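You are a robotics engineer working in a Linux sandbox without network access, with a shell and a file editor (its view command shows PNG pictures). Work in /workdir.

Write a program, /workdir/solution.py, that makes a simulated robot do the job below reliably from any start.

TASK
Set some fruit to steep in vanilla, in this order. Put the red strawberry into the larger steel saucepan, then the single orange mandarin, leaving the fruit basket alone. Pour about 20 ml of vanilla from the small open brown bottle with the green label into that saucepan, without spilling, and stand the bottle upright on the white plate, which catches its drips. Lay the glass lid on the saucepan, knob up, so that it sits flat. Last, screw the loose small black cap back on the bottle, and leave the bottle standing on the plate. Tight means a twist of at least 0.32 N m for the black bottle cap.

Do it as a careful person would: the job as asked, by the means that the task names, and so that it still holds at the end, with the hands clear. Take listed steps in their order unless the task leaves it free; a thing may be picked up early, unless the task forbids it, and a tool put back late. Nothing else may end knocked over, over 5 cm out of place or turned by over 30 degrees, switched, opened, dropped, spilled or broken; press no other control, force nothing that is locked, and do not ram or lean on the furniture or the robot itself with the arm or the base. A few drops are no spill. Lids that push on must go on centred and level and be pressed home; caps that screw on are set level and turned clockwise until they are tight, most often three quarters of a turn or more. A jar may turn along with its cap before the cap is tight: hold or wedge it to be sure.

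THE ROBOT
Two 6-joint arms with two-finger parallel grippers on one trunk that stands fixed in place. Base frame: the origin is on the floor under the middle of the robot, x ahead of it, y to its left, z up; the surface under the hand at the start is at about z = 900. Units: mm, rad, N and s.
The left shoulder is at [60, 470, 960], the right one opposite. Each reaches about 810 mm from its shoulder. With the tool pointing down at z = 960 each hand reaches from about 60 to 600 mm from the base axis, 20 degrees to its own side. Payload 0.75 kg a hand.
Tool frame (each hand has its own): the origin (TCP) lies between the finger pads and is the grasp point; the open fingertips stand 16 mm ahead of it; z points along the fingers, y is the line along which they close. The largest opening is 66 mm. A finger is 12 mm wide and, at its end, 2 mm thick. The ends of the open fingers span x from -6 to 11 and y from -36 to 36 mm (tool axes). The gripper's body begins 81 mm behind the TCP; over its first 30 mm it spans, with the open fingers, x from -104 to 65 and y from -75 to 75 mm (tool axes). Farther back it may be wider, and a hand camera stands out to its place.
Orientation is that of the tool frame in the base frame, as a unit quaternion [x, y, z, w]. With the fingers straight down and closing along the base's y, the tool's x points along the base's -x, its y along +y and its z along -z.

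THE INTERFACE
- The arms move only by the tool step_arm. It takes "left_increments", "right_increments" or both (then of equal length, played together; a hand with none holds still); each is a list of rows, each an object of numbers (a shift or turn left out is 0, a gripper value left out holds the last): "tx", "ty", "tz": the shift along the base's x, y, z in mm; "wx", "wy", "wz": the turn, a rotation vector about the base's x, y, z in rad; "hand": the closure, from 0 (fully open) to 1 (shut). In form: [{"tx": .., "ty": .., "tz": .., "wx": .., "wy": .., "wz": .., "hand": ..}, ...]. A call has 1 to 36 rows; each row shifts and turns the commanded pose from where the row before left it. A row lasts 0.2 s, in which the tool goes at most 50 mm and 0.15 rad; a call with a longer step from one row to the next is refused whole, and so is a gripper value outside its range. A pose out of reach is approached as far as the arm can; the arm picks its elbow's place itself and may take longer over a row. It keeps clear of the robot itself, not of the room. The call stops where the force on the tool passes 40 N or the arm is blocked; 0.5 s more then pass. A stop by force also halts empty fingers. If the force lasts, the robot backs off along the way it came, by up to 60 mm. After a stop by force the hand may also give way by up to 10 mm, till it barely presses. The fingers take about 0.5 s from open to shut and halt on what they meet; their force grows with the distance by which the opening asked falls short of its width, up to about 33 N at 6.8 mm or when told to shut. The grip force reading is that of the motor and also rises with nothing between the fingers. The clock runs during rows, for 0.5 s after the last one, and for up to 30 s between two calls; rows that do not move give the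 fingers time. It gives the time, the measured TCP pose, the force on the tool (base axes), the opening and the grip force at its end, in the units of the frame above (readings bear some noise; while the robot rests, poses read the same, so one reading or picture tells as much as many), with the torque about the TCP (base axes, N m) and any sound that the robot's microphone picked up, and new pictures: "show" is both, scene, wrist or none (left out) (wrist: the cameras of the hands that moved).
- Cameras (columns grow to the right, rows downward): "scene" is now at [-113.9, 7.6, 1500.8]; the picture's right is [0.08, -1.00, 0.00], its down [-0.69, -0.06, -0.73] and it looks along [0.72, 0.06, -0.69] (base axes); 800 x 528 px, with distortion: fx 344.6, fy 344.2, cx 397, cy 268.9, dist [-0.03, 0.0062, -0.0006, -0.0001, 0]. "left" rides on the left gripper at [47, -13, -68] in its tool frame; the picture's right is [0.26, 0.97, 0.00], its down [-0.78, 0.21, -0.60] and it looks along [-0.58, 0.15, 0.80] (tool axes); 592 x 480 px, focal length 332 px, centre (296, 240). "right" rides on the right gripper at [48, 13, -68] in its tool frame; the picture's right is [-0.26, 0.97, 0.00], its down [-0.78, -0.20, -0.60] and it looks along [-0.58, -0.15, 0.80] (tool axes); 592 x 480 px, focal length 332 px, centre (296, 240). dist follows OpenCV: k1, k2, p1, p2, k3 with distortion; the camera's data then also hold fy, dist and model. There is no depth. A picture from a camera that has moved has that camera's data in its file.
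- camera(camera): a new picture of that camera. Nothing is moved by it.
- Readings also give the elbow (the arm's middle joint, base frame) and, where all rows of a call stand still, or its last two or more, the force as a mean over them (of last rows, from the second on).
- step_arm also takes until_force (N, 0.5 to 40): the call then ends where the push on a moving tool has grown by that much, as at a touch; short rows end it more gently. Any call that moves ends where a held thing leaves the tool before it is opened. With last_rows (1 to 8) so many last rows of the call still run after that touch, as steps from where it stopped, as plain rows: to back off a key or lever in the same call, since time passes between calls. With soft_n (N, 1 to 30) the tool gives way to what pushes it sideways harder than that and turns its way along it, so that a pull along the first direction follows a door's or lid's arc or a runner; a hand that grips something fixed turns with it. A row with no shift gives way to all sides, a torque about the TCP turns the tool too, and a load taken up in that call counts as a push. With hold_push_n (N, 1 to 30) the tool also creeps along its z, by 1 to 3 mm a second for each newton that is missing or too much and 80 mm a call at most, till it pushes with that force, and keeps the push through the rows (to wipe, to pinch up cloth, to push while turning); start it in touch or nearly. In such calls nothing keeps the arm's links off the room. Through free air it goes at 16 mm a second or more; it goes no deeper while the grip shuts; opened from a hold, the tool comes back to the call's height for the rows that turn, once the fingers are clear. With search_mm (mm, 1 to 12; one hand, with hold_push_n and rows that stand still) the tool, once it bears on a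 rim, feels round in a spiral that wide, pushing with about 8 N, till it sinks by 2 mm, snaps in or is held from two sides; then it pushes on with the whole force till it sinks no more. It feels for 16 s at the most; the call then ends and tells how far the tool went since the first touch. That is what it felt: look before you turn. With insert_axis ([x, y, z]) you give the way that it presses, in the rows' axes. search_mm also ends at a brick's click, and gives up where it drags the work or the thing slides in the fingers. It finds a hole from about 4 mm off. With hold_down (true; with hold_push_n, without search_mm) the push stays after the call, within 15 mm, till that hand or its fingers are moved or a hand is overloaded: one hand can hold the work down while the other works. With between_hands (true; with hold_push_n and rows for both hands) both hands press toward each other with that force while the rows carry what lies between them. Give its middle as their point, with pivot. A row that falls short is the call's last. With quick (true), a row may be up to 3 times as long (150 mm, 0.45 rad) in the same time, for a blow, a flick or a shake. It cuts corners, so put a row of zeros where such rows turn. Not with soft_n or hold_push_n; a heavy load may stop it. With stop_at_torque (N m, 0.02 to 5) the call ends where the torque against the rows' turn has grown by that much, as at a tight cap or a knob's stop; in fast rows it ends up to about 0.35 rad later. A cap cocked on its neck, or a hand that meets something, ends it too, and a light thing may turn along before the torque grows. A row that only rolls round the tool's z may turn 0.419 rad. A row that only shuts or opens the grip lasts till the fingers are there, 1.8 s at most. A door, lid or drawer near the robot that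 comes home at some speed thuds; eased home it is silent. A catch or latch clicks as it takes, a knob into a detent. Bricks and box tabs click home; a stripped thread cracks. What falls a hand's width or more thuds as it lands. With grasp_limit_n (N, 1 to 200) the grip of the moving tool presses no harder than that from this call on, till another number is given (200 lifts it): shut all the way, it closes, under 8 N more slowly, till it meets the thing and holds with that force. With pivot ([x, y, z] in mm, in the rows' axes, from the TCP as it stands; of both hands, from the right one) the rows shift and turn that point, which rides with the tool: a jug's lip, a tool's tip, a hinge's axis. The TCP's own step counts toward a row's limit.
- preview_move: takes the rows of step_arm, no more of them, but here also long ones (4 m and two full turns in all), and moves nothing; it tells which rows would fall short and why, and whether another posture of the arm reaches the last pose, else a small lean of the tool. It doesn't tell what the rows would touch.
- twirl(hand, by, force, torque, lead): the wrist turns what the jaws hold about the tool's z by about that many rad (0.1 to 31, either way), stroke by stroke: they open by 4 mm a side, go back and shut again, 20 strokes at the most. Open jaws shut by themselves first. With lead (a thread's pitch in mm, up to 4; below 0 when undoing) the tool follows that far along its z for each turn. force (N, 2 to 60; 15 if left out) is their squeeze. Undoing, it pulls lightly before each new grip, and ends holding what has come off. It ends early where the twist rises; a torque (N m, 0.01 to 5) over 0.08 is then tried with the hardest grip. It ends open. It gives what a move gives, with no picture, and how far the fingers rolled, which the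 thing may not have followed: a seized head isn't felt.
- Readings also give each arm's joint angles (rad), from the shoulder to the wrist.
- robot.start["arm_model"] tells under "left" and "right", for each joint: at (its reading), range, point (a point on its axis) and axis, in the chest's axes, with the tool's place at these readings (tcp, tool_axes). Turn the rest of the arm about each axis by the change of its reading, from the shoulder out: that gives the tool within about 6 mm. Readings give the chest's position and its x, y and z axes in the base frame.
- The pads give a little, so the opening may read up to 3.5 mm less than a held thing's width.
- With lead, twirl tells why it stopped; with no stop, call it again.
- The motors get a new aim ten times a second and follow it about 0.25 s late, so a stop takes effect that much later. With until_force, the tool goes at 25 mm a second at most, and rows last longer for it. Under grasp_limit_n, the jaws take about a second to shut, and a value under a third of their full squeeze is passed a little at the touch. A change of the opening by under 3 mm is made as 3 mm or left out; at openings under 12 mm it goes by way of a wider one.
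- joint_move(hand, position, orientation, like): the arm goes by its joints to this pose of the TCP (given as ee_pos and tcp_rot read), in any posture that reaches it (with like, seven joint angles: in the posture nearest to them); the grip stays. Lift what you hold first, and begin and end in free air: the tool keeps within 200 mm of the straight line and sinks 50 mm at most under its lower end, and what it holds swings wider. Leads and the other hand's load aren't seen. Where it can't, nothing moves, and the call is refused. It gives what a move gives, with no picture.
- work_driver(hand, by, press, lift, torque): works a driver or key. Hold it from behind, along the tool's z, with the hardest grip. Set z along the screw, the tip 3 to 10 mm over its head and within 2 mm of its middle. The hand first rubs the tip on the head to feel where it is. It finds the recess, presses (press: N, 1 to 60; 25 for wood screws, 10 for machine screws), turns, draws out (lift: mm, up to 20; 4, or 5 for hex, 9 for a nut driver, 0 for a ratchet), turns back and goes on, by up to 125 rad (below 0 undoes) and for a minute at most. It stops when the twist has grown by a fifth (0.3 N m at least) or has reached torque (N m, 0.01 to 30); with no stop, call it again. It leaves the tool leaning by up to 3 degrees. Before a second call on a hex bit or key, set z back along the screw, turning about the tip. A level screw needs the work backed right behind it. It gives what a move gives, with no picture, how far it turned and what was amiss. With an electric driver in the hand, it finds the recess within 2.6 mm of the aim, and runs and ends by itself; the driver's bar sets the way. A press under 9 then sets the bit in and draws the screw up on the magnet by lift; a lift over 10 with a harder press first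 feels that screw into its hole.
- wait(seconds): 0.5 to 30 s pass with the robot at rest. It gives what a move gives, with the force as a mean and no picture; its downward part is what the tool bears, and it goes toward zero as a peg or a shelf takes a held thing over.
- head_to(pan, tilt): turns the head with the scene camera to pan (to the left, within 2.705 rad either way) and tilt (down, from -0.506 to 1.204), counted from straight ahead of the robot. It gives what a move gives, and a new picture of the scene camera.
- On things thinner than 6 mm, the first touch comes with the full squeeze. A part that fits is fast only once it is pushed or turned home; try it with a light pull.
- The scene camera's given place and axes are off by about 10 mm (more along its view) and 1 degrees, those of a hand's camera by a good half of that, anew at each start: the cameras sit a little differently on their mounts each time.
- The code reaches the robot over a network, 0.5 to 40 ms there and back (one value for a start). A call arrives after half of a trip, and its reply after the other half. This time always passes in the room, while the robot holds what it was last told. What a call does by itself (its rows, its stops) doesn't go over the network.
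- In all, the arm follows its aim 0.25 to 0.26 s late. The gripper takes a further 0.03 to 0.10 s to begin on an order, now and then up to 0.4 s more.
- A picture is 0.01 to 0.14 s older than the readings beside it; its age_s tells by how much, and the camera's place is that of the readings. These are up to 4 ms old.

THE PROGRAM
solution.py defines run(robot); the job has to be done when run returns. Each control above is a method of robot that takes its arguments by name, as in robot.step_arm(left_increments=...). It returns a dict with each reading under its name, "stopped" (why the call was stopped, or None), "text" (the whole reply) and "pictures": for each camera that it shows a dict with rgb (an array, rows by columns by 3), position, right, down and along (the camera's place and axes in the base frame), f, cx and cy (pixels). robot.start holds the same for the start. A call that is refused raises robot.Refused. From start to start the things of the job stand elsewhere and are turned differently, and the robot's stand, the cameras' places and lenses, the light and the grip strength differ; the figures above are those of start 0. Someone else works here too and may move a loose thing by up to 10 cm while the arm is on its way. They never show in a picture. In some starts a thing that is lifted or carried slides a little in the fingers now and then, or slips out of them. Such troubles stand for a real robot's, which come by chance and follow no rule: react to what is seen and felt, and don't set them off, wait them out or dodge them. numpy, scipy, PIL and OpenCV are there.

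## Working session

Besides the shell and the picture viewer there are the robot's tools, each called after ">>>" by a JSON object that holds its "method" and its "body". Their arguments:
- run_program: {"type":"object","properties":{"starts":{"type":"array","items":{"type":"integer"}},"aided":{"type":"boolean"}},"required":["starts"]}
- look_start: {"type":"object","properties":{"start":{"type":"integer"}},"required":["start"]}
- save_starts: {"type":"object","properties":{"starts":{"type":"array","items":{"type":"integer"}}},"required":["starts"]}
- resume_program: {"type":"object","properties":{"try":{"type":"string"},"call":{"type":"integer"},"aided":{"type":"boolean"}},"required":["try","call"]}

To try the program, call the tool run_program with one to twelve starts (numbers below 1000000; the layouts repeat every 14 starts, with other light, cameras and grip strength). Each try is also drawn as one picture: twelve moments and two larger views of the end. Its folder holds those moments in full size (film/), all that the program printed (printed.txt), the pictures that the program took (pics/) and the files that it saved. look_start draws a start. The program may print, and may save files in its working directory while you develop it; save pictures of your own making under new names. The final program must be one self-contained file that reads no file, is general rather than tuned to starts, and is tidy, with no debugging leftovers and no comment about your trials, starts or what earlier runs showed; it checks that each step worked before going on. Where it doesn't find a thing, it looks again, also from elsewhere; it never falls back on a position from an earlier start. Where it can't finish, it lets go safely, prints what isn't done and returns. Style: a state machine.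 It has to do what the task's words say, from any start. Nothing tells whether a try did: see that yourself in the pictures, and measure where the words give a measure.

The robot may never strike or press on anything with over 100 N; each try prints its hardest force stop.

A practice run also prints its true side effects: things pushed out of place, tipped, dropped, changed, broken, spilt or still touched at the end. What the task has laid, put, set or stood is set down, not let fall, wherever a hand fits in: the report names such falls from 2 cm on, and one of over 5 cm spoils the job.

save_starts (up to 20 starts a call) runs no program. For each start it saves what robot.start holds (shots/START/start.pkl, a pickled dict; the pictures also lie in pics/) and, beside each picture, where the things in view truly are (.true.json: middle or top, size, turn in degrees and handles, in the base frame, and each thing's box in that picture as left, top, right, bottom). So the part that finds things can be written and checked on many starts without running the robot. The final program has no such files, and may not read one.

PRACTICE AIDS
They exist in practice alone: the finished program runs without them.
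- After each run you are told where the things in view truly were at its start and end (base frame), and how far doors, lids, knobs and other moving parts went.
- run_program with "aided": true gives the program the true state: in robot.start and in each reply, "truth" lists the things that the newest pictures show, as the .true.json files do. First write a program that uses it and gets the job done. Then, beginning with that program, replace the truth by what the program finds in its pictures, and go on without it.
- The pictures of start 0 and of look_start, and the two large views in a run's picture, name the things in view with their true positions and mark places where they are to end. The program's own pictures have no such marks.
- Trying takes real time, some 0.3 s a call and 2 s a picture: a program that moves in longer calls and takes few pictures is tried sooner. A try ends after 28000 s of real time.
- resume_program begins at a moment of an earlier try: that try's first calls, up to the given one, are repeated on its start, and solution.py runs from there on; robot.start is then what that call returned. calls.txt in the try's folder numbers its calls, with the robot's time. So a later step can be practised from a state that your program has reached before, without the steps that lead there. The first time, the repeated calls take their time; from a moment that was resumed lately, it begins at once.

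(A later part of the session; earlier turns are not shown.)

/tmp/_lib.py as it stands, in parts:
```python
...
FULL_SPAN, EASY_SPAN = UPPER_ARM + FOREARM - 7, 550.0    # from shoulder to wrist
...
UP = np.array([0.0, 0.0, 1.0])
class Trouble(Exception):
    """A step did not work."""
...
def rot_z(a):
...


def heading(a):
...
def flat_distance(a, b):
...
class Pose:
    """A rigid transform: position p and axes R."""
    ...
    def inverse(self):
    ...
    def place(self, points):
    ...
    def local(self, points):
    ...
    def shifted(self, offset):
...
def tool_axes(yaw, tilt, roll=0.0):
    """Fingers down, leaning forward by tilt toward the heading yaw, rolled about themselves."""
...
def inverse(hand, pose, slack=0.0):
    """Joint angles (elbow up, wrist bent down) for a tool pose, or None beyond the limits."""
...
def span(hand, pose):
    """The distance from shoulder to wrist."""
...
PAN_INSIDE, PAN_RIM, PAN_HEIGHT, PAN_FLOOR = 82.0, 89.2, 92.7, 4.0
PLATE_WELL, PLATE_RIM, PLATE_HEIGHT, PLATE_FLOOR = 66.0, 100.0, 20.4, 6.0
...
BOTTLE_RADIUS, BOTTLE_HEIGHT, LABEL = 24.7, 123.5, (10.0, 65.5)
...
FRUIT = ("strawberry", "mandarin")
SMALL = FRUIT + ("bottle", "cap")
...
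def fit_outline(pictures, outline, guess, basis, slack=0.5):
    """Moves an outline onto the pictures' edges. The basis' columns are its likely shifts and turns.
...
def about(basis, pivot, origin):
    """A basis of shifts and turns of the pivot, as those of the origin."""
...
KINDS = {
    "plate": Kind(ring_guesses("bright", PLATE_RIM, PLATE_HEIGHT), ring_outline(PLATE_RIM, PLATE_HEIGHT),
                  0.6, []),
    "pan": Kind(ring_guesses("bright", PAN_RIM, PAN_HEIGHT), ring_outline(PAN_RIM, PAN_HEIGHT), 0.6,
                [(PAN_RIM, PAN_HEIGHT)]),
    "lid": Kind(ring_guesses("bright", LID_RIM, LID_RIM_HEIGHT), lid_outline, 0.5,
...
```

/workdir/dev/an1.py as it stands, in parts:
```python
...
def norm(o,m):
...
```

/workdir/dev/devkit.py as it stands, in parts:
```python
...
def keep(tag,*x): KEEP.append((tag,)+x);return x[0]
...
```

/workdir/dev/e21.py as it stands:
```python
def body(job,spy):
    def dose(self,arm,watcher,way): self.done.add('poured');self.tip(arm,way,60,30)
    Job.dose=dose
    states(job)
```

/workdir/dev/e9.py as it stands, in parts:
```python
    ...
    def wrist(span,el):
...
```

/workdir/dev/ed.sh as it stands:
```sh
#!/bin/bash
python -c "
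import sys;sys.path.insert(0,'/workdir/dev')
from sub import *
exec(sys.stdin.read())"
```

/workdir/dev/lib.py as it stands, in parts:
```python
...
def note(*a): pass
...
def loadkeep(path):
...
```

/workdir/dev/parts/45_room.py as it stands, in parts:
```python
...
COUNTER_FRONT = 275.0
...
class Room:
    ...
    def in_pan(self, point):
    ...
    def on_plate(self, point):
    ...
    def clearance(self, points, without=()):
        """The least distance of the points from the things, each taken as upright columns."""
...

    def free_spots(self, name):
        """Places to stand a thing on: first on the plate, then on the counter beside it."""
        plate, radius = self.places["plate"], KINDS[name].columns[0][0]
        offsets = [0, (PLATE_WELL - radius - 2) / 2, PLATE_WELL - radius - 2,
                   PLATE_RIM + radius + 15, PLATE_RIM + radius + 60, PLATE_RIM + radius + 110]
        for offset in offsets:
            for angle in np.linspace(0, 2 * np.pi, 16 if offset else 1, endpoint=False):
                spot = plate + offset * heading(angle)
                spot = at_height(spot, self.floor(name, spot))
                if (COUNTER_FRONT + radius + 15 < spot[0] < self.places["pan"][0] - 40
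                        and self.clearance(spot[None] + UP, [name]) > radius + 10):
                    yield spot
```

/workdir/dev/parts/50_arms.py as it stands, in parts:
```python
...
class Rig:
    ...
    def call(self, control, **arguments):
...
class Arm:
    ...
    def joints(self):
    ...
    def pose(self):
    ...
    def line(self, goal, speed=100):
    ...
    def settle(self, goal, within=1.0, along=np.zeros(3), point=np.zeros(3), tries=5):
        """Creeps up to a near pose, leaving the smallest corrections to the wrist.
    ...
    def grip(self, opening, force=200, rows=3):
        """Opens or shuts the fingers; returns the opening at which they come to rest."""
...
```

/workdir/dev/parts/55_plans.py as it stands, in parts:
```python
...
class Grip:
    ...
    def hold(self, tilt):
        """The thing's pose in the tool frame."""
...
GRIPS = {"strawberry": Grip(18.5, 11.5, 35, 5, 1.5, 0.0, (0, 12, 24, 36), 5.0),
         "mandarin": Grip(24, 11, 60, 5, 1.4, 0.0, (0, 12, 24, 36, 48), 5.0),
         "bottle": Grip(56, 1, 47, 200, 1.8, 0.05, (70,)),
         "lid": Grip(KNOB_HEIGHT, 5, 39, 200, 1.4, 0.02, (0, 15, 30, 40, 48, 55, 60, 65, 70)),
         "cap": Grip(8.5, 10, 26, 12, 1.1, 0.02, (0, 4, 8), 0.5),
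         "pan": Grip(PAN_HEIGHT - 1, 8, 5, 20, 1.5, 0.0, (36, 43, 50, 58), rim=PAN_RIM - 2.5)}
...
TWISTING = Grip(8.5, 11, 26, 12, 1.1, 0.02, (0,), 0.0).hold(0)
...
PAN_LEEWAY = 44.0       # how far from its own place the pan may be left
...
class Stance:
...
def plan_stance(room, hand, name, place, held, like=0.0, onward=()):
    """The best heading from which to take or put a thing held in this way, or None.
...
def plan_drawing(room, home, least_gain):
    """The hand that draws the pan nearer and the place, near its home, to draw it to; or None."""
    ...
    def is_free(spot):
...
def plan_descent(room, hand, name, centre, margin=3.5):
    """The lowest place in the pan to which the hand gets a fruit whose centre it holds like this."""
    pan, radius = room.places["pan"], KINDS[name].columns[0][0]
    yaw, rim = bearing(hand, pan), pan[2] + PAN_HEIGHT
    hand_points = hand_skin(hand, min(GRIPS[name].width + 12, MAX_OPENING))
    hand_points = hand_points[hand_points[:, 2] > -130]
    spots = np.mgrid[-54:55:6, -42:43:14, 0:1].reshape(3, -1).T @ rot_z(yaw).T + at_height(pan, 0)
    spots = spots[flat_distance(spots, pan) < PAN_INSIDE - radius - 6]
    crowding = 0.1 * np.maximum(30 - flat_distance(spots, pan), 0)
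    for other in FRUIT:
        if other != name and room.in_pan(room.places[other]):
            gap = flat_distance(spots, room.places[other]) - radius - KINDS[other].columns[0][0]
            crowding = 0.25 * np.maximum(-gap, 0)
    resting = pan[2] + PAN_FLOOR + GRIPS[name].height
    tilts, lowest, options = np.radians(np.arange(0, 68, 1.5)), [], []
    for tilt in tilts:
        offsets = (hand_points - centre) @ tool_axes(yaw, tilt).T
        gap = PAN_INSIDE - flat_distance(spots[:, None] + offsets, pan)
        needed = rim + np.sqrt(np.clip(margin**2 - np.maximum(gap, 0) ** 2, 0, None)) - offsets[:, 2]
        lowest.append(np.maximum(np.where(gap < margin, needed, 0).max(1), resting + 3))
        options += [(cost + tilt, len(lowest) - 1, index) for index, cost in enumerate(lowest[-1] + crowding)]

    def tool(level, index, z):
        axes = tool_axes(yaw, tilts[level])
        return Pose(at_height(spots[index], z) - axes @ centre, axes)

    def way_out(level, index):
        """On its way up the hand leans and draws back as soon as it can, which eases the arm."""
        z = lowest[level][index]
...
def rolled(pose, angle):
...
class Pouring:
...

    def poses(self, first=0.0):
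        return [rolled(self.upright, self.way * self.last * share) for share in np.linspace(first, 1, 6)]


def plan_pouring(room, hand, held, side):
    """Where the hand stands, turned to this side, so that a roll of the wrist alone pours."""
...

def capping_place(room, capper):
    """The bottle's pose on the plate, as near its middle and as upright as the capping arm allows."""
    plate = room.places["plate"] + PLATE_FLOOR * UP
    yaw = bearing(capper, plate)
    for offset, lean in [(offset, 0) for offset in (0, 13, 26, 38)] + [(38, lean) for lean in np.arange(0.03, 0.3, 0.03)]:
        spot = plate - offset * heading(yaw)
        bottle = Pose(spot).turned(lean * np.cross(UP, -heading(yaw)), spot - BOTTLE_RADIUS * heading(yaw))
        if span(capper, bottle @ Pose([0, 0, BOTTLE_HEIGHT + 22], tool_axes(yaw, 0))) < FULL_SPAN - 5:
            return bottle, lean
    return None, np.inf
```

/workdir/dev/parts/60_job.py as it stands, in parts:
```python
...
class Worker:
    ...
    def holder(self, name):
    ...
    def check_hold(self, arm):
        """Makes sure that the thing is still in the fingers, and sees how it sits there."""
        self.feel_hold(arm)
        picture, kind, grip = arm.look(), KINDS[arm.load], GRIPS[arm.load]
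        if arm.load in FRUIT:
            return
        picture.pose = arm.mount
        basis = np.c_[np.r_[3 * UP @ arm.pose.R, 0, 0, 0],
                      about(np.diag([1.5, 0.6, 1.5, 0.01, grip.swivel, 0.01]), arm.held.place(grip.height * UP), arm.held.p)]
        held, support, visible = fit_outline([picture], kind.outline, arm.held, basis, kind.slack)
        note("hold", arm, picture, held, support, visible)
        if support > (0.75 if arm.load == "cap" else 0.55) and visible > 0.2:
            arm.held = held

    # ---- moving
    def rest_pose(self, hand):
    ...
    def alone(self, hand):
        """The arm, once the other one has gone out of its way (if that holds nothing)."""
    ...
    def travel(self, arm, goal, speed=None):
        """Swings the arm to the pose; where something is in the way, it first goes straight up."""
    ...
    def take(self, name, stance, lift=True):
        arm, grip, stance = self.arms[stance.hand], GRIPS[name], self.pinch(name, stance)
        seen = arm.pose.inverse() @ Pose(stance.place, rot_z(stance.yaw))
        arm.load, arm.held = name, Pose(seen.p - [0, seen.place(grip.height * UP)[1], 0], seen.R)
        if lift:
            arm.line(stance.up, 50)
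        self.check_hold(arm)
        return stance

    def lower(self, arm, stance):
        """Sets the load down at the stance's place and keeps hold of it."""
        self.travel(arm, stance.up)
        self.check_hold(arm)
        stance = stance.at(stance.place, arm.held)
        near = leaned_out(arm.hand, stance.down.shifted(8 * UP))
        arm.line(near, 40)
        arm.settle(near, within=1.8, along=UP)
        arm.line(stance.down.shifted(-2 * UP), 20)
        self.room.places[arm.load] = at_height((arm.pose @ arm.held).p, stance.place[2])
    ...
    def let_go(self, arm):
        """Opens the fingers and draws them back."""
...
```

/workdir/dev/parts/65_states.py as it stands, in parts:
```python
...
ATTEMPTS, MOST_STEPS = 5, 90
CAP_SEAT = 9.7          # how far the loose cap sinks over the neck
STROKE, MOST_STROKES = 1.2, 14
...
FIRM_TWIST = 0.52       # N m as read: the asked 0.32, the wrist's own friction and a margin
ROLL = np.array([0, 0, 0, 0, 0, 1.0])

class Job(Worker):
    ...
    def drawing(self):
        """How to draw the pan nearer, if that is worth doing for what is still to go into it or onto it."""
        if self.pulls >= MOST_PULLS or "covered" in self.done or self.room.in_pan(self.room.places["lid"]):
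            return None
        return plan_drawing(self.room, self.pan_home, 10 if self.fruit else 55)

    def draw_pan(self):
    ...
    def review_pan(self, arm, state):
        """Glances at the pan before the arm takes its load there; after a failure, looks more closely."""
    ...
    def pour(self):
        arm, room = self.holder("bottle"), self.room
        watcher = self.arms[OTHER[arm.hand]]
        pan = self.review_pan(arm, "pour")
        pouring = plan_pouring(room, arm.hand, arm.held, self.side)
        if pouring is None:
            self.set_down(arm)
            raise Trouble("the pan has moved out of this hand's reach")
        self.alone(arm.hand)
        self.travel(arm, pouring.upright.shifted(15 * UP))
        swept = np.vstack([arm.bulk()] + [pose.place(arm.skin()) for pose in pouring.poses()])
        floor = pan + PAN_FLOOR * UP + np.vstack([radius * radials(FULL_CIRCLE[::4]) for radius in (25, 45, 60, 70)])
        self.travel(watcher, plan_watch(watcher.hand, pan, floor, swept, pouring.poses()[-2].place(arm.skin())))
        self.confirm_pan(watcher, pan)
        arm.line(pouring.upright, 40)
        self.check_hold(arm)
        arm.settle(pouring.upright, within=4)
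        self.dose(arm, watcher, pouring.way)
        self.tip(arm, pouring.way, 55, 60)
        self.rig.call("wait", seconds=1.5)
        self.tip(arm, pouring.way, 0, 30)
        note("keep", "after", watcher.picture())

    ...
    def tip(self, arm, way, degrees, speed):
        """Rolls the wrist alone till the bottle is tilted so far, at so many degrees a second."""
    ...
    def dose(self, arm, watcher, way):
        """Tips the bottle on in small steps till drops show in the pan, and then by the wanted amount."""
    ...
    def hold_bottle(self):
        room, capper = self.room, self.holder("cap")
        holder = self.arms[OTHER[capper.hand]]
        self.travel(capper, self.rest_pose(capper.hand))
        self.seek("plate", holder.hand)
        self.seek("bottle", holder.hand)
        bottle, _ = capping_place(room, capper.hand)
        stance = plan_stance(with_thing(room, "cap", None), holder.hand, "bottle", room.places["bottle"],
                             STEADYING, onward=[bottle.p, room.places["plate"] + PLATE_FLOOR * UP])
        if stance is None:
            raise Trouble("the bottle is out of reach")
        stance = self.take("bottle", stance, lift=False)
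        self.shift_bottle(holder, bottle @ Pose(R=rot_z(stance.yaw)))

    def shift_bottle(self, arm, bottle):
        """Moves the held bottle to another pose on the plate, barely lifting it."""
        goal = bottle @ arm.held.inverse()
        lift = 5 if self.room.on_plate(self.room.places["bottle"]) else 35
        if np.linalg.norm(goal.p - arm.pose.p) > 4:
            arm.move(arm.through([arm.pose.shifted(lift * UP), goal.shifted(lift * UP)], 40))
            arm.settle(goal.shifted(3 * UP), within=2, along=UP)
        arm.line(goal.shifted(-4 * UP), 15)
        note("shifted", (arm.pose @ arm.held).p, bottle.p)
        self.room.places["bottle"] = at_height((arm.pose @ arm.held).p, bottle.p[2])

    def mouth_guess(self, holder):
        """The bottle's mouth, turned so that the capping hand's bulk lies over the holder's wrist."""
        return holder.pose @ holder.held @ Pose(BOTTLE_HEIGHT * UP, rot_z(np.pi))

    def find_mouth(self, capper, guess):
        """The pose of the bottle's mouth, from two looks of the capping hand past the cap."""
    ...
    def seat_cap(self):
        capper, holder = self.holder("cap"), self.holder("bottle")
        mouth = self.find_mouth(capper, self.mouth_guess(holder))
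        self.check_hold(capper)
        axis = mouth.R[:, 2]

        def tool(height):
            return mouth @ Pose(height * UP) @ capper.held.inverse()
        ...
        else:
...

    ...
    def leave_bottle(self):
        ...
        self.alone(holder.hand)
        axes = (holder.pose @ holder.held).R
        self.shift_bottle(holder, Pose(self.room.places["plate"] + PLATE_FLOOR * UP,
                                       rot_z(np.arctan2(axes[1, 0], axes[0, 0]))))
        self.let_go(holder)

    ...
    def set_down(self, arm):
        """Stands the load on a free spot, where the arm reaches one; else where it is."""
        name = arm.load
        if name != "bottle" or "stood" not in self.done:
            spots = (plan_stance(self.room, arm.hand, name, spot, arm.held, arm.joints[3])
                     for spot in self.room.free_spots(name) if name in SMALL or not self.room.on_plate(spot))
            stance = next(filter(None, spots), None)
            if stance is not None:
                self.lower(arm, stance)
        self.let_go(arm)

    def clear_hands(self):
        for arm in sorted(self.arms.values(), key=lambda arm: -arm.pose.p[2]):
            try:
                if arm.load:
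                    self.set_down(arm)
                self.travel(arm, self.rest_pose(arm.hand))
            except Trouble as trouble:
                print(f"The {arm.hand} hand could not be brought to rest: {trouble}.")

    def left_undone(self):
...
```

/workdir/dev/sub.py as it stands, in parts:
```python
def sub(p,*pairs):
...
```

```bash
cd /workdir/runs; for d in 030_start3 030_start7; do grep 'saucepan \[\|sight pan\|drew\|TROUBLE' $d/log.txt | cut -c1-120; done
```

```text
[42 59]   sight pan [608.4  25.3 900. ] truth ([693.0, 30.0, 949.0], 0, 0.0) [0, 0]
[45 78]   sight pan [608.9  25.3 900. ] truth ([693.0, 30.0, 949.0], 0, 0.0) [684]
[55 92] TRUTH moved saucepan [693.0, 30.0, 949.0] [690.0, 23.0, 949.0] 0 tcp [array([ 353.7, -425.9, 1171.3]), array([53
[56 94] TRUTH moved saucepan [690.0, 23.0, 949.0] [658.0, 33.0, 949.0] 0 tcp [array([ 353.7, -425.9, 1171.3]), array([53
[56 94]   drew w4.1 [-2.   0.8 -0.1] [-0.2  0.2  0.2]
[60 101]   sight pan [574.1  35.8 900. ] truth ([658.0, 33.0, 949.0], 0, -5.0) [591]
[112 178] TROUBLE lower_fruit the left arm was stopped: stopped in row 7 (left hand): the force on the tool passed its l
[132 204] TROUBLE lower_fruit the left arm finds no free way
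[137 213]   sight pan [574.2  35.9 900. ] truth ([658.0, 33.0, 949.0], 0, -5.0) [862]
[42 61]   sight pan [614.   15.6 900. ] truth ([698.0, 15.0, 949.0], 0, -1.0) [0, 0]
[45 79]   sight pan [614.4  15.7 900. ] truth ([698.0, 15.0, 949.0], 0, -1.0) [849]
[47 83] TRUTH moved saucepan [698.0, 15.0, 949.0] [721.0, -33.0, 949.0] 0 tcp [array([ 353.2, -428.1, 1165.2]), array([ 
[48 83] TROUBLE draw_pan the pan is not where it was
[53 91]   sight pan [637.7 -30.  900. ] truth ([721.0, -33.0, 949.0], 0, -2.0) [1065]
[66 108] TRUTH moved saucepan [721.0, -33.0, 949.0] [724.0, -34.0, 949.0] 0 tcp [array([ 352. , -428.3, 1166.4]), array(
[67 112] TRUTH moved saucepan [724.0, -34.0, 949.0] [660.0, 18.0, 949.0] 0 tcp [array([ 352. , -428.3, 1166.4]), array([
[67 112]   drew w3.7 [ 0.1  3.  -3.8] [-0.8  0.4  1.1]
[72 123]   sight pan [576.5  29.5 900. ] truth ([660.0, 18.0, 949.0], 0, -8.0) [354]
```

```bash
cd /workdir/dev; cat sub.py; ./ed.sh <<'E'
sub('55_plans.py',
('''    crowding = 0.1 * np.maximum(30 - flat_distance(spots, pan), 0)
    for other in FRUIT:
        if other != name and room.in_pan(room.places[other]):
            gap = flat_distance(spots, room.places[other]) - radius - KINDS[other].columns[0][0]
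            crowding = 0.25 * np.maximum(-gap, 0)
    resting = pan[2] + PAN_FLOOR + GRIPS[name].height
''','''    resting = pan[2] + PAN_FLOOR + GRIPS[name].height
    # The first fruit goes to one side; the second one keeps off it.
    crowding, landing = -0.2 * np.abs((spots - pan) @ heading(yaw + np.pi / 2)), resting + 3
    for other in FRUIT:
        if other != name and room.in_pan(room.places[other]):
            apart = flat_distance(spots, room.places[other]) / (radius + KINDS[other].columns[0][0] - 3)
            crowding, landing = 0.0, landing + 36 * np.sqrt(np.maximum(1 - apart**2, 0))
'''),
("np.where(gap < margin, needed, 0).max(1), resting + 3))","np.where(gap < margin, needed, 0).max(1), landing))"),
('''    def poses(self, first=0.0):
        return [rolled(self.upright, self.way * self.last * share) for share in np.linspace(first, 1, 6)]
''','''    def pose(self, roll, rise=0.0):
        return rolled(self.upright, self.way * roll).shifted(rise * UP)

    def poses(self):
        return [self.pose(roll) for roll in np.linspace(0, self.last, 6)]
'''),
('''def capping_place(room, capper):
    """The bottle's pose on the plate, as near its middle and as upright as the capping arm allows."""
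''','''def capping_place(room, capper, tools=(Pose([0, 0, BOTTLE_HEIGHT + 29], tool_axes(0, 0)),)):
    """The bottle's pose on the plate, as near its middle and as upright as lets the capping arm
    reach these tool poses over it; and its lean."""
'''),
('''        if span(capper, bottle @ Pose([0, 0, BOTTLE_HEIGHT + 22], tool_axes(yaw, 0))) < FULL_SPAN - 5:
''','''        if all(span(capper, bottle @ tool) < FULL_SPAN - 2 for tool in tools):
'''))
sub('60_job.py',
('''        basis = np.c_[np.r_[3 * UP @ arm.pose.R, 0, 0, 0],
                      about(np.diag([1.5, 0.6, 1.5, 0.01, grip.swivel, 0.01]), arm.held.place(grip.height * UP), arm.held.p)]
        held, support, visible = fit_outline([picture], kind.outline, arm.held, basis, kind.slack)
        note("hold", arm, picture, held, support, visible)
        if support > (0.75 if arm.load == "cap" else 0.55) and visible > 0.2:
            arm.held = held
''','''        down = -UP @ arm.pose.R * [1, 0, 1]
        play = about(np.diag([1.5, 0.6, 1.5, 0.01, grip.swivel, 0.01]), arm.held.place(grip.height * UP), arm.held.p)
        best = 0.75 if arm.load == "cap" else 0.55
        for guess in [arm.held.shifted(slide * down) for slide in np.arange(0, grip.height / 2, 9)]:
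            held, support, visible = fit_outline([picture], kind.outline, guess, np.c_[np.r_[3 * down, 0, 0, 0], play],
                                                 kind.slack)
            note("hold", arm, picture, held, support, visible)
            if support > best and visible > 0.2:
                arm.held, best = held, support + 0.1
            if best > 0.8:
                break
'''))
sub('65_states.py',
('''        return plan_drawing(self.room, self.pan_home, 10 if self.fruit else 55)
''','''        astray = self.pulls and flat_distance(self.room.places["pan"], self.pan_home) > PAN_LEEWAY + 4
        return plan_drawing(self.room, self.pan_home, -np.inf if astray else 10 if self.fruit else 55)
'''),
('''        pan = self.review_pan(arm, "pour")
        pouring = plan_pouring(room, arm.hand, arm.held, self.side)
''','''        self.check_hold(arm)
        if arm.held.local(GRIPS["bottle"].pinch)[2] > GRIPS["bottle"].height + 6:
            self.set_down(arm)
            raise Trouble("the bottle has slid down in the fingers")
        pan, held = self.review_pan(arm, "pour"), arm.held
        pouring = plan_pouring(room, arm.hand, held, self.side)
'''),
('''        self.travel(arm, pouring.upright.shifted(15 * UP))
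''','''        self.travel(arm, pouring.pose(0, POUR_RISE))
'''),
('''        arm.line(pouring.upright, 40)
        self.check_hold(arm)
        arm.settle(pouring.upright, within=4)
        self.dose(arm, watcher, pouring.way)
        self.tip(arm, pouring.way, 55, 60)
        self.rig.call("wait", seconds=1.5)
        self.tip(arm, pouring.way, 0, 30)
''','''        self.check_hold(arm)
        if np.linalg.norm(arm.held.p - held.p) > 5:
            raise Trouble("the bottle has slid in the fingers")
        arm.line(pouring.pose(1.0, POUR_RISE), 70)
        arm.line(pouring.pose(1.0), 40)
        arm.settle(pouring.pose(1.0), within=4)
        self.dose(arm, watcher, pouring.way)
        self.tip(arm, pouring.way, 55, 60)
        self.rig.call("wait", seconds=1.5)
        arm.line(pouring.pose(1.0, POUR_RISE), 40)
        self.tip(arm, pouring.way, 0, 30)
'''),
("CAP_SEAT = 9.7 ","POUR_RISE = 15.0        # how much higher the hand is while the bottle's foot swings over the rim\nCAP_SEAT = 9.7 "),
('''        stance = self.take("bottle", stance, lift=False)
        self.shift_bottle(holder, bottle @ Pose(R=rot_z(stance.yaw)))
''','''        self.take("bottle", stance, lift=False)
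'''),
('''    def shift_bottle(self, arm, bottle):
        """Moves the held bottle to another pose on the plate, barely lifting it."""
        goal = bottle @ arm.held.inverse()
''','''    def facing(self, holder):
        """The turn of the held bottle about the upright."""
        axes = (holder.pose @ holder.held).R
        return Pose(R=rot_z(np.arctan2(axes[1, 0], axes[0, 0])))

    def shift_bottle(self, arm, bottle):
        """Moves the held bottle to another place and lean on the plate, barely lifting it."""
        goal = bottle @ self.facing(arm) @ arm.held.inverse()
'''),
('''    def mouth_guess(self, holder):
        """The bottle's mouth, turned so that the capping hand's bulk lies over the holder's wrist."""
        return holder.pose @ holder.held @ Pose(BOTTLE_HEIGHT * UP, rot_z(np.pi))

''',''),
('''        mouth = self.find_mouth(capper, self.mouth_guess(holder))
''','''        over = self.facing(holder) @ MOUTH
        bottle, _ = capping_place(self.room, capper.hand,
                                  [over @ Pose(10 * UP) @ capper.held.inverse(), over @ TWISTING.inverse()])
        if bottle is None:
            raise Trouble("the bottle's mouth is out of reach")
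        self.shift_bottle(holder, bottle)
        mouth = self.find_mouth(capper, holder.pose @ holder.held @ MOUTH)
'''),
("ROLL = np","# The mouth's frame is turned so that the capping hand's bulk lies over the holding hand's wrist.\nMOUTH = Pose(BOTTLE_HEIGHT * UP, rot_z(np.pi))\nROLL = np"),
('''        axes = (holder.pose @ holder.held).R
        self.shift_bottle(holder, Pose(self.room.places["plate"] + PLATE_FLOOR * UP,
                                       rot_z(np.arctan2(axes[1, 0], axes[0, 0]))))
''','''        self.shift_bottle(holder, Pose(self.room.places["plate"] + PLATE_FLOOR * UP))
'''),
('''        """Stands the load on a free spot, where the arm reaches one; else where it is."""
        name = arm.load
        if name != "bottle" or "stood" not in self.done:
            spots = (plan_stance(self.room, arm.hand, name, spot, arm.held, arm.joints[3])
                     for spot in self.room.free_spots(name) if name in SMALL or not self.room.on_plate(spot))
            stance = next(filter(None, spots), None)
            if stance is not None:
                self.lower(arm, stance)
        self.let_go(arm)

    def clear_hands(self):
        for arm in sorted(self.arms.values(), key=lambda arm: -arm.pose.p[2]):
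            try:
                if arm.load:
                    self.set_down(arm)
                self.travel(arm, self.rest_pose(arm.hand))
            except Trouble as trouble:
                print(f"The {arm.hand} hand could not be brought to rest: {trouble}.")
''','''        """Stands the load where it came from, or else on a free spot."""
        name, room = arm.load, self.room
        spots = [spot for spot in (room.places[name], *room.free_spots(name))
                 if room.is_free(name, spot) and (name == "cap" or name in FRUIT or not room.on_plate(spot))]
        stance = next(filter(None, (plan_stance(room, arm.hand, name, spot, arm.held, arm.joints[3])
                                    for spot in spots)), None)
        if stance is None:
            raise Trouble(f"there is no place to set the {name} down")
        self.alone(arm.hand)
        self.lower(arm, stance)
        self.let_go(arm)

    def clear_hands(self):
        """Sets down what is held, the bottle first, and takes the hands out of the way."""
        arms = sorted(self.arms.values(), key=lambda arm: -arm.pose.p[2])
        moves = [lambda arm=arm: self.travel(arm, self.rest_pose(arm.hand)) for arm in arms if arm.load != "bottle"]
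        for arm in sorted(arms, key=lambda arm: arm.load != "bottle"):
            if arm.load:
                standing = arm.load == "bottle" and "stood" in self.done
                moves += [self.leave_bottle if standing else lambda arm=arm: self.set_down(arm),
                          lambda arm=arm: self.travel(arm, self.rest_pose(arm.hand))]
        for move in moves:
            try:
                move()
            except Trouble as trouble:
                print(f"While clearing the hands: {trouble}.")
'''))
sub('50_arms.py',
('''                if (COUNTER_FRONT + radius + 15 < spot[0] < self.places["pan"][0] - 40
                        and self.clearance(spot[None] + UP, [name]) > radius + 10):
''','''                if COUNTER_FRONT + radius + 15 < spot[0] < self.places["pan"][0] - 40 and self.is_free(name, spot):
''')) if 0 else None
sub('45_room.py',
('''                if (COUNTER_FRONT + radius + 15 < spot[0] < self.places["pan"][0] - 40
                        and self.clearance(spot[None] + UP, [name]) > radius + 10):
''','''                if COUNTER_FRONT + radius + 15 < spot[0] < self.places["pan"][0] - 40 and self.is_free(name, spot):
'''),
('''    def free_spots(self, name):''','''    def is_free(self, name, spot):
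        return self.clearance(spot[None] + UP, [name]) > KINDS[name].columns[0][0] + 10

    def free_spots(self, name):'''))
E
cat > t41.py <<'E'
from lib import *
import sys
for f in sorted(glob.glob('/workdir/runs/03[12]*/keep.pkl')):
    K=loadkeep(f)
    for k in K:
        if k[0]=='hold' and k[2]=='bottle':
            p=k[1];p.pose=k[3];g=GRIPS['bottle'];kind=KINDS['bottle'];h0=g.hold(g.tilts[0])
            down=-h0.R[:,2]*[1,0,1];o=[]
            play=about(np.diag([1.5,0.6,1.5,0.01,g.swivel,0.01]),h0.place(g.height*UP),h0.p)
            for s in np.arange(0,28,9):
                h,sup,vis=fit_outline([p],kind.outline,h0.shifted(s*down),np.c_[np.r_[3*down,0,0,0],play],0.5);o.append('%.1f(%.2f)'%(h.local(g.pinch)[2],sup))
            print(f[14:25],k[-1],*o)
E
python t41.py
```

```text
def sub(p,*pairs):
    p='/workdir/dev/parts/'+p;s=open(p).read()
    for a,b in pairs:
        assert s.count(a)==1,(p,a,s.count(a));s=s.replace(a,b)
    open(p,'w').write(s)
def between(p,a,b,new):
    p='/workdir/dev/parts/'+p;s=open(p).read();assert s.count(a)==1,(a,s.count(a));i=s.index(a);j=s.index(b,i+1) if b else len(s)
    open(p,'w').write(s[:i]+new+s[j:])
031_start14 151 57.1(0.77) 57.1(0.78) 75.0(0.58) 81.3(0.41)
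031_start14 156 57.2(0.88) 57.3(0.85) 68.4(0.37) 86.3(0.40)
031_start14 170 55.1(0.51) 58.7(0.40) 72.7(0.36) 78.7(0.34)
031_start14 257 54.3(0.24) 63.2(0.77) 64.5(0.65) 78.5(0.45)
031_start15 126 55.9(0.78) 55.9(0.77) 71.1(0.54) 84.8(0.43)
031_start15 144 55.9(0.74) 71.3(0.50) 71.3(0.47) 84.7(0.45)
031_start16 103 56.1(0.82) 58.5(0.62) 71.9(0.56) 80.7(0.46)
031_start16 131 56.2(0.86) 72.1(0.55) 72.2(0.54) 83.5(0.40)
031_start22 142 56.5(0.78) 68.9(0.42) 74.1(0.44) 84.2(0.44)
031_start22 147 56.4(0.82) 56.4(0.78) 72.7(0.47) 85.2(0.42)
031_start22 161 57.1(0.87) 57.1(0.87) 74.1(0.52) 85.5(0.47)
031_start22 228 64.3(0.66) 61.8(0.84) 67.5(0.65) 88.7(0.48)
032_start15 141 57.7(0.75) 57.8(0.75) 73.0(0.50) 86.4(0.44)
032_start15 147 57.7(0.78) 57.7(0.76) 72.8(0.54) 86.4(0.52)
032_start15 159 57.7(0.75) 57.7(0.78) 72.9(0.46) 81.7(0.41)
032_start15 224 62.5(0.75) 62.6(0.78) 74.6(0.46) 83.6(0.50)
032_start16 108 56.7(0.81) 72.5(0.54) 72.6(0.57) 87.1(0.37)
032_start16 114 56.9(0.86) 72.9(0.52) 72.9(0.52) 85.5(0.44)
032_start16 126 56.8(0.85) 72.9(0.57) 72.9(0.60) 82.7(0.33)
032_start16 187 50.6(0.30) 62.9(0.59) 64.0(0.73) 82.7(0.51)
032_start18 152 56.4(0.74) 56.3(0.72) 71.3(0.53) 84.8(0.38)
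032_start18 158 56.4(0.82) 56.4(0.85) 71.8(0.48) 79.6(0.32)
032_start18 173 56.6(0.85) 56.6(0.82) 71.8(0.47) 84.7(0.39)
032_start18 248 52.6(0.26) 64.0(0.81) 65.3(0.57) 80.7(0.46)
032_start19 151 48.3(0.22) 66.1(0.42) 76.5(0.81) 76.5(0.81)
032_start19 157 60.5(0.39) 67.1(0.48) 76.3(0.79) 76.4(0.83)
032_start19 169 50.9(0.29) 66.3(0.50) 76.7(0.79) 76.7(0.78)
032_start19 244 56.3(0.36) 64.5(0.81) 65.1(0.83) 79.7(0.53)
```

```bash
cd /workdir/dev; ./ed.sh <<'E'
sub('60_job.py',
('''        best = 0.75 if arm.load == "cap" else 0.55
''','''        needed = 0.75 if arm.load == "cap" else 0.55
'''),
('''            if support > best and visible > 0.2:
                arm.held, best = held, support + 0.1
            if best > 0.8:
                break
''','''            if support > needed and visible > 0.2:
                arm.held = held
            needed = max(needed, support + 0.1, 0.65)
            if support > 0.7:
                break
'''))
E
python t25.py | cut -c1-150; python v.py 3 0.6 031_start14:156,170,257 
```

```text
0 left 43 tilt 36 turn 0.01 span 545 sr 49@43/0.1 sl 14@36/None mr 47@45/None ml 11@38/0.4 0.2
1  sr None/0.0 sl 14@36/3.5 mr None/None ml 11@38/0.4 0.2
2  sr None/0.7 sl 3@9/0.3 mr None/None ml 3@18/0.1 0.1
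3 left 36 tilt 36 turn 0.01 span 545 sr 47@42/0.0 sl 18@38/None mr 47@45/None ml 16@42/0.8 0.2
4 left 43 tilt 36 turn 0.01 span 545 sr 49@43/0.1 sl 14@36/None mr 47@45/None ml 11@38/0.8 0.2
5 left 43 tilt 36 turn 0.01 span 545 sr 49@43/0.0 sl 14@36/None mr 47@45/None ml 11@38/0.5 0.2
6 left 23 tilt 36 turn -0.01 span 518 sr 68@52/0.0 sl 5@38/None mr 61@52/None ml 5@33/0.2 0.1
7 left 43 tilt 36 turn 0.01 span 557 sr 47@42/0.0 sl 21@42/None mr 44@43/None ml 18@43/0.4 0.2
8 right 43 tilt 36 turn -0.01 span 551 sr 18@39/0.0 sl 45@40/None mr 12@39/None ml 44@43/0.9 0.2
9 right 43 tilt 36 turn 0.02 span 551 sr 18@38/0.0 sl 53@45/None mr 16@42/None ml 50@47/0.5 0.2
10 left 43 tilt 36 turn 0.01 span 545 sr 49@43/0.0 sl 14@36/None mr 47@45/None ml 11@38/0.8 0.2
11 left 16 tilt 36 turn 0.01 span 511 sr 68@52/0.0 sl 5@38/None mr 61@52/None ml 5@33/0.4 0.2
12 left 43 tilt 36 turn 0.01 span 545 sr 49@43/0.4 sl 14@36/None mr 47@45/None ml 11@38/0.6 0.2
13 left 23 tilt 36 turn -0.01 span 518 sr 68@52/0.0 sl 5@38/None mr 61@52/None ml 5@33/0.4 0.2
```

View /tmp/a.png

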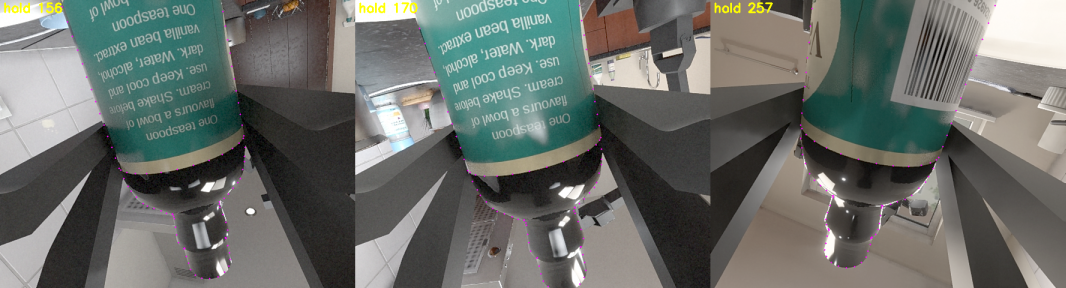

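```bash
cd /workdir/dev; ./exp.sh e21.py; cat exp.sh
```

```text
#!/bin/bash
cd /workdir/dev; cat parts/[1-6]*.py devkit.py $1 > ../solution.py
```

>>> {"method": "run_program", "body": {"starts": [19,6,7,9], "aided": true}}

```text
start 19: the program ran to its end; ended at 534 s after 344 calls; force stops 0; side effects: none; picture: runs/033_start19/film.png
truly, at the start (base frame, mm): strawberry middle [297.0, -224.0, 922.0], turned -14.0 degrees; saucepan middle [693.0, 30.0, 949.0], turned 0.0 degrees; mandarin middle [563.0, 228.0, 923.0], turned -78.0 degrees; vanilla extract bottle middle [460.0, -255.0, 962.0], turned -167.0 degrees; side plate middle [373.0, -12.0, 910.0], turned 4.0 degrees; saucepan lid middle [383.0, 231.0, 929.0], turned 80.0 degrees; silicone spatula middle [430.0, 500.0, 906.0], turned -90.0 degrees; black bottle cap middle [425.0, -8.0, 914.0], turned 4.0 degrees
truly, at the end (base frame, mm): strawberry middle [616.0, 8.0, 927.0], turned 92.0 degrees; saucepan middle [653.0, 39.0, 949.0], turned -5.0 degrees; mandarin middle [580.0, 38.0, 928.0], turned -85.0 degrees; vanilla extract bottle middle [367.0, -11.0, 968.0], turned -157.0 degrees; side plate middle [373.0, -12.0, 910.0], turned 3.0 degrees; saucepan lid middle [571.0, 46.0, 1015.0], turned 149.0 degrees; silicone spatula middle [430.0, 500.0, 906.0], turned -90.0 degrees; ramekin middle [650.0, -410.0, 923.0], turned -90.0 degrees; top baking drawer middle [495.0, 365.0, 756.0], slid to 0.0 (shut 0.0, open 380.0); black bottle cap middle [367.0, -11.0, 1025.0], turned 136.0 degrees; whisk middle [730.0, -290.0, 927.0], turned 3.0 degrees
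truly, parts that move: hob power key slides from 0 (shut) to 2 (open) mm: -0 at the start, -0 to -0 on the way, -0 at the end; hob plus key slides from 0 (shut) to 2 (open) mm: -0 at the start, -0 to -0 on the way, -0 at the end; hob minus key slides from 0 (shut) to 2 (open) mm: -0 at the start, -0 to -0 on the way, -0 at the end; top baking drawer slides from 0 (shut) to 380 (open) mm: 0 at the start, 0 to 0 on the way, 0 at the end; dial turns from 0 (shut) to 355 (open) degrees: 0 at the start, 0 to 0 on the way, 0 at the end; back right ring key slides from 0 (shut) to 2 (open) mm: -0 at the start, -0 to -0 on the way, -0 at the end; second baking drawer slides from 0 (shut) to 380 (open) mm: 0 at the start, 0 to 0 on the way, 0 at the end
lay_lid: the left arm was stopped: stopped in row 9 (left hand): the held thing left the tool; the commanded pose is now the measured one
Done, with about 0 ml poured.
sim 534 s, real 842 s

start 6: the program ran to its end; ended at 522 s after 357 calls; force stops 5, the hardest at 40 N; side effects: none; picture: runs/033_start6/film.png
truly, at the start (base frame, mm): strawberry middle [356.0, -222.0, 922.0], turned -83.0 degrees; saucepan middle [693.0, 80.0, 949.0], turned 0.0 degrees; mandarin middle [555.0, 316.0, 923.0], turned -46.0 degrees; vanilla extract bottle middle [525.0, -216.0, 962.0], turned 75.0 degrees; side plate middle [360.0, 42.0, 910.0], turned 92.0 degrees; saucepan lid middle [387.0, 278.0, 929.0], turned -170.0 degrees; silicone spatula middle [430.0, 550.0, 906.0], turned -90.0 degrees; hob power key middle [644.0, 555.0, 903.0], slid to -0.0 (shut 0.0, open 2.0); ramekin middle [650.0, -360.0, 923.0], turned -90.0 degrees; hob plus key middle [644.0, 592.0, 903.0], slid to -0.0 (shut 0.0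, open 2.0); top baking drawer middle [495.0, 415.0, 756.0], slid to 0.0 (shut 0.0, open 380.0); black bottle cap middle [358.0, 94.0, 914.0], turned 92.0 degrees
truly, at the end (base frame, mm): strawberry middle [626.0, 63.0, 920.0], turned 88.0 degrees; saucepan middle [676.0, 85.0, 949.0], turned -3.0 degrees; mandarin middle [584.0, 92.0, 928.0], turned -73.0 degrees; vanilla extract bottle middle [360.0, 40.0, 968.0], turned 107.0 degrees; side plate middle [360.0, 42.0, 910.0], turned 92.0 degrees; saucepan lid middle [592.0, 90.0, 1015.0], turned 169.0 degrees; silicone spatula middle [430.0, 550.0, 906.0], turned -90.0 degrees; ramekin middle [650.0, -360.0, 923.0], turned -90.0 degrees; black bottle cap middle [360.0, 40.0, 1025.0], turned -156.0 degrees; hob plus key middle [644.0, 592.0, 903.0], slid to -0.0 (shut 0.0, open 2.0); top baking drawer middle [495.0, 415.0, 756.0], slid to 0.0 (shut 0.0, open 380.0); measuring cup middle [704.0, 303.0, 928.0], turned -125.0 degrees
truly, parts that move: hob power key slides from 0 (shut) to 2 (open) mm: -0 at the start, -0 to -0 on the way, -0 at the end; hob plus key slides from 0 (shut) to 2 (open) mm: -0 at the start, -0 to -0 on the way, -0 at the end; top baking drawer slides from 0 (shut) to 380 (open) mm: 0 at the start, 0 to 0 on the way, 0 at the end; dial turns from 0 (shut) to 355 (open) degrees: 0 at the start, 0 to 0 on the way, 0 at the end; back right ring key slides from 0 (shut) to 2 (open) mm: -0 at the start, -0 to -0 on the way, -0 at the end; hob minus key slides from 0 (shut) to 2 (open) mm: -0 at the start, -0 to -0 on the way, -0 at the end; back left ring key slides from 0 (shut) to 2 (open) mm: -0 at the start, -0 to -0 on the way, -0 at the end; second baking drawer slides from 0 (shut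) to 380 (open) mm: 0 at the start, 0 to 0 on the way, 0 at the end
Done, with about 0 ml poured.
sim 522 s, real 836 s

start 7: the program ran to its end; ended at 558 s after 379 calls; force stops 1, the hardest at 40 N; side effects: mandarin was let fall 2 cm into its place; picture: runs/033_start7/film.png
truly, at the start (base frame, mm): strawberry middle [329.0, -232.0, 922.0], turned 114.0 degrees; saucepan middle [698.0, 15.0, 949.0], turned -1.0 degrees; mandarin middle [556.0, 245.0, 923.0], turned 94.0 degrees; vanilla extract bottle middle [470.0, -316.0, 962.0], turned 145.0 degrees; side plate middle [377.0, -18.0, 910.0], turned 177.0 degrees; saucepan lid middle [400.0, 228.0, 929.0], turned -5.0 degrees; black bottle cap middle [325.0, -15.0, 914.0], turned 177.0 degrees; silicone spatula middle [430.0, 500.0, 906.0], turned -90.0 degrees
truly, at the end (base frame, mm): strawberry middle [590.0, 53.0, 921.0], turned 11.0 degrees; saucepan middle [658.0, 24.0, 949.0], turned -6.0 degrees; mandarin middle [608.0, -3.0, 928.0], turned 79.0 degrees; vanilla extract bottle middle [378.0, -20.0, 968.0], turned 178.0 degrees; side plate middle [377.0, -18.0, 910.0], turned 177.0 degrees; saucepan lid middle [576.0, 33.0, 1016.0], turned -34.0 degrees; silicone spatula middle [430.0, 500.0, 906.0], turned -90.0 degrees; hob power key middle [644.0, 505.0, 903.0], slid to -0.0 (shut 0.0, open 2.0); ramekin middle [650.0, -410.0, 923.0], turned -90.0 degrees; hob plus key middle [644.0, 542.0, 903.0], slid to -0.0 (shut 0.0, open 2.0); hob minus key middle [644.0, 570.0, 903.0], slid to -0.0 (shut 0.0, open 2.0); back right ring key middle [644.0, 607.0, 903.0], slid to -0.0 (shut 0.0, open 2.0); top baking drawer middle [495.0, 365.0, 756.0], slid to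 0.0 (shut 0.0, open 380.0); front right ring key middle [644.0, 633.0, 903.0], slid to -0.0 (shut 0.0, open 2.0); black bottle cap middle [378.0, -20.0, 1025.0], turned -92.0 degrees; whisk middle [730.0, -290.0, 927.0], turned 3.0 degrees
truly, parts that move: hob power key slides from 0 (shut) to 2 (open) mm: -0 at the start, -0 to -0 on the way, -0 at the end; hob plus key slides from 0 (shut) to 2 (open) mm: -0 at the start, -0 to -0 on the way, -0 at the end; hob minus key slides from 0 (shut) to 2 (open) mm: -0 at the start, -0 to -0 on the way, -0 at the end; back right ring key slides from 0 (shut) to 2 (open) mm: -0 at the start, -0 to -0 on the way, -0 at the end; top baking drawer slides from 0 (shut) to 380 (open) mm: 0 at the start, 0 to 0 on the way, 0 at the end; front right ring key slides from 0 (shut) to 2 (open) mm: -0 at the start, -0 to -0 on the way, -0 at the end; dial turns from 0 (shut) to 355 (open) degrees: 0 at the start, 0 to 0 on the way, 0 at the end; back left ring key slides from 0 (shut) to 2 (open) mm: -0 at the start, -0 to -0 on the way, -0 at the end
take_lid: the lid is not where it was
Done, with about 0 ml poured.
sim 558 s, real 888 s

start 9: the program ran to its end; ended at 608 s after 367 calls; force stops 20, the hardest at 40 N; side effects: mandarin was let fall 2 cm into its place; picture: runs/033_start9/film.png
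truly, at the start (base frame, mm): strawberry middle [294.0, -306.0, 922.0], turned -5.0 degrees; saucepan middle [693.0, -20.0, 949.0], turned 0.0 degrees; mandarin middle [563.0, 222.0, 923.0], turned 162.0 degrees; vanilla extract bottle middle [545.0, -209.0, 962.0], turned -132.0 degrees; side plate middle [395.0, -60.0, 910.0], turned -90.0 degrees; saucepan lid middle [362.0, 186.0, 929.0], turned -171.0 degrees; silicone spatula middle [430.0, 450.0, 906.0], turned -90.0 degrees; ramekin middle [650.0, -460.0, 923.0], turned -90.0 degrees; hob power key middle [644.0, 455.0, 903.0], slid to -0.0 (shut 0.0, open 2.0); hob plus key middle [644.0, 492.0, 903.0], slid to -0.0 (shut 0.0, open 2.0); hob minus key middle [644.0, 520.0, 903.0], slid to -0.0 (shut 0.0, open 2.0); back right ring key middle [644.0, 557.0, 903.0], slid to -0.0 (shut 0.0, open 2.0); front right ring key middle [644.0, 583.0, 903.0], slid to -0.0 (shut 0.0, open 2.0); black bottle cap middle [395.0, -112.0, 914.0], turned -90.0 degrees; back left ring key middle [644.0, 609.0, 903.0], slid to -0.0 (shut 0.0, open 2.0)
truly, at the end (base frame, mm): strawberry middle [635.0, -16.0, 927.0], turned 30.0 degrees; saucepan middle [663.0, -38.0, 949.0], turned 6.0 degrees; mandarin middle [594.0, -36.0, 928.0], turned 114.0 degrees; vanilla extract bottle middle [391.0, -61.0, 968.0], turned -118.0 degrees; side plate middle [395.0, -60.0, 910.0], turned -90.0 degrees; saucepan lid middle [581.0, -48.0, 1016.0], turned 162.0 degrees; silicone spatula middle [430.0, 450.0, 906.0], turned -90.0 degrees; black bottle cap middle [391.0, -61.0, 1025.0], turned 8.0 degrees; ramekin middle [650.0, -460.0, 923.0], turned -90.0 degrees; whisk middle [730.0, -340.0, 927.0], turned 3.0 degrees; top baking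 drawer middle [495.0, 315.0, 756.0], slid to 0.0 (shut 0.0, open 380.0)
truly, parts that move: hob power key slides from 0 (shut) to 2 (open) mm: -0 at the start, -0 to -0 on the way, -0 at the end; hob plus key slides from 0 (shut) to 2 (open) mm: -0 at the start, -0 to -0 on the way, -0 at the end; hob minus key slides from 0 (shut) to 2 (open) mm: -0 at the start, -0 to -0 on the way, -0 at the end; back right ring key slides from 0 (shut) to 2 (open) mm: -0 at the start, -0 to -0 on the way, -0 at the end; front right ring key slides from 0 (shut) to 2 (open) mm: -0 at the start, -0 to -0 on the way, -0 at the end; back left ring key slides from 0 (shut) to 2 (open) mm: -0 at the start, -0 to -0 on the way, -0 at the end; top baking drawer slides from 0 (shut) to 380 (open) mm: 0 at the start, 0 to 0 on the way, 0 at the end; dial turns from 0 (shut) to 355 (open) degrees: 0 at the start, 0 to 0 on the way, 0 at the end
Done, with about 0 ml poured.
sim 608 s, real 930 s
```

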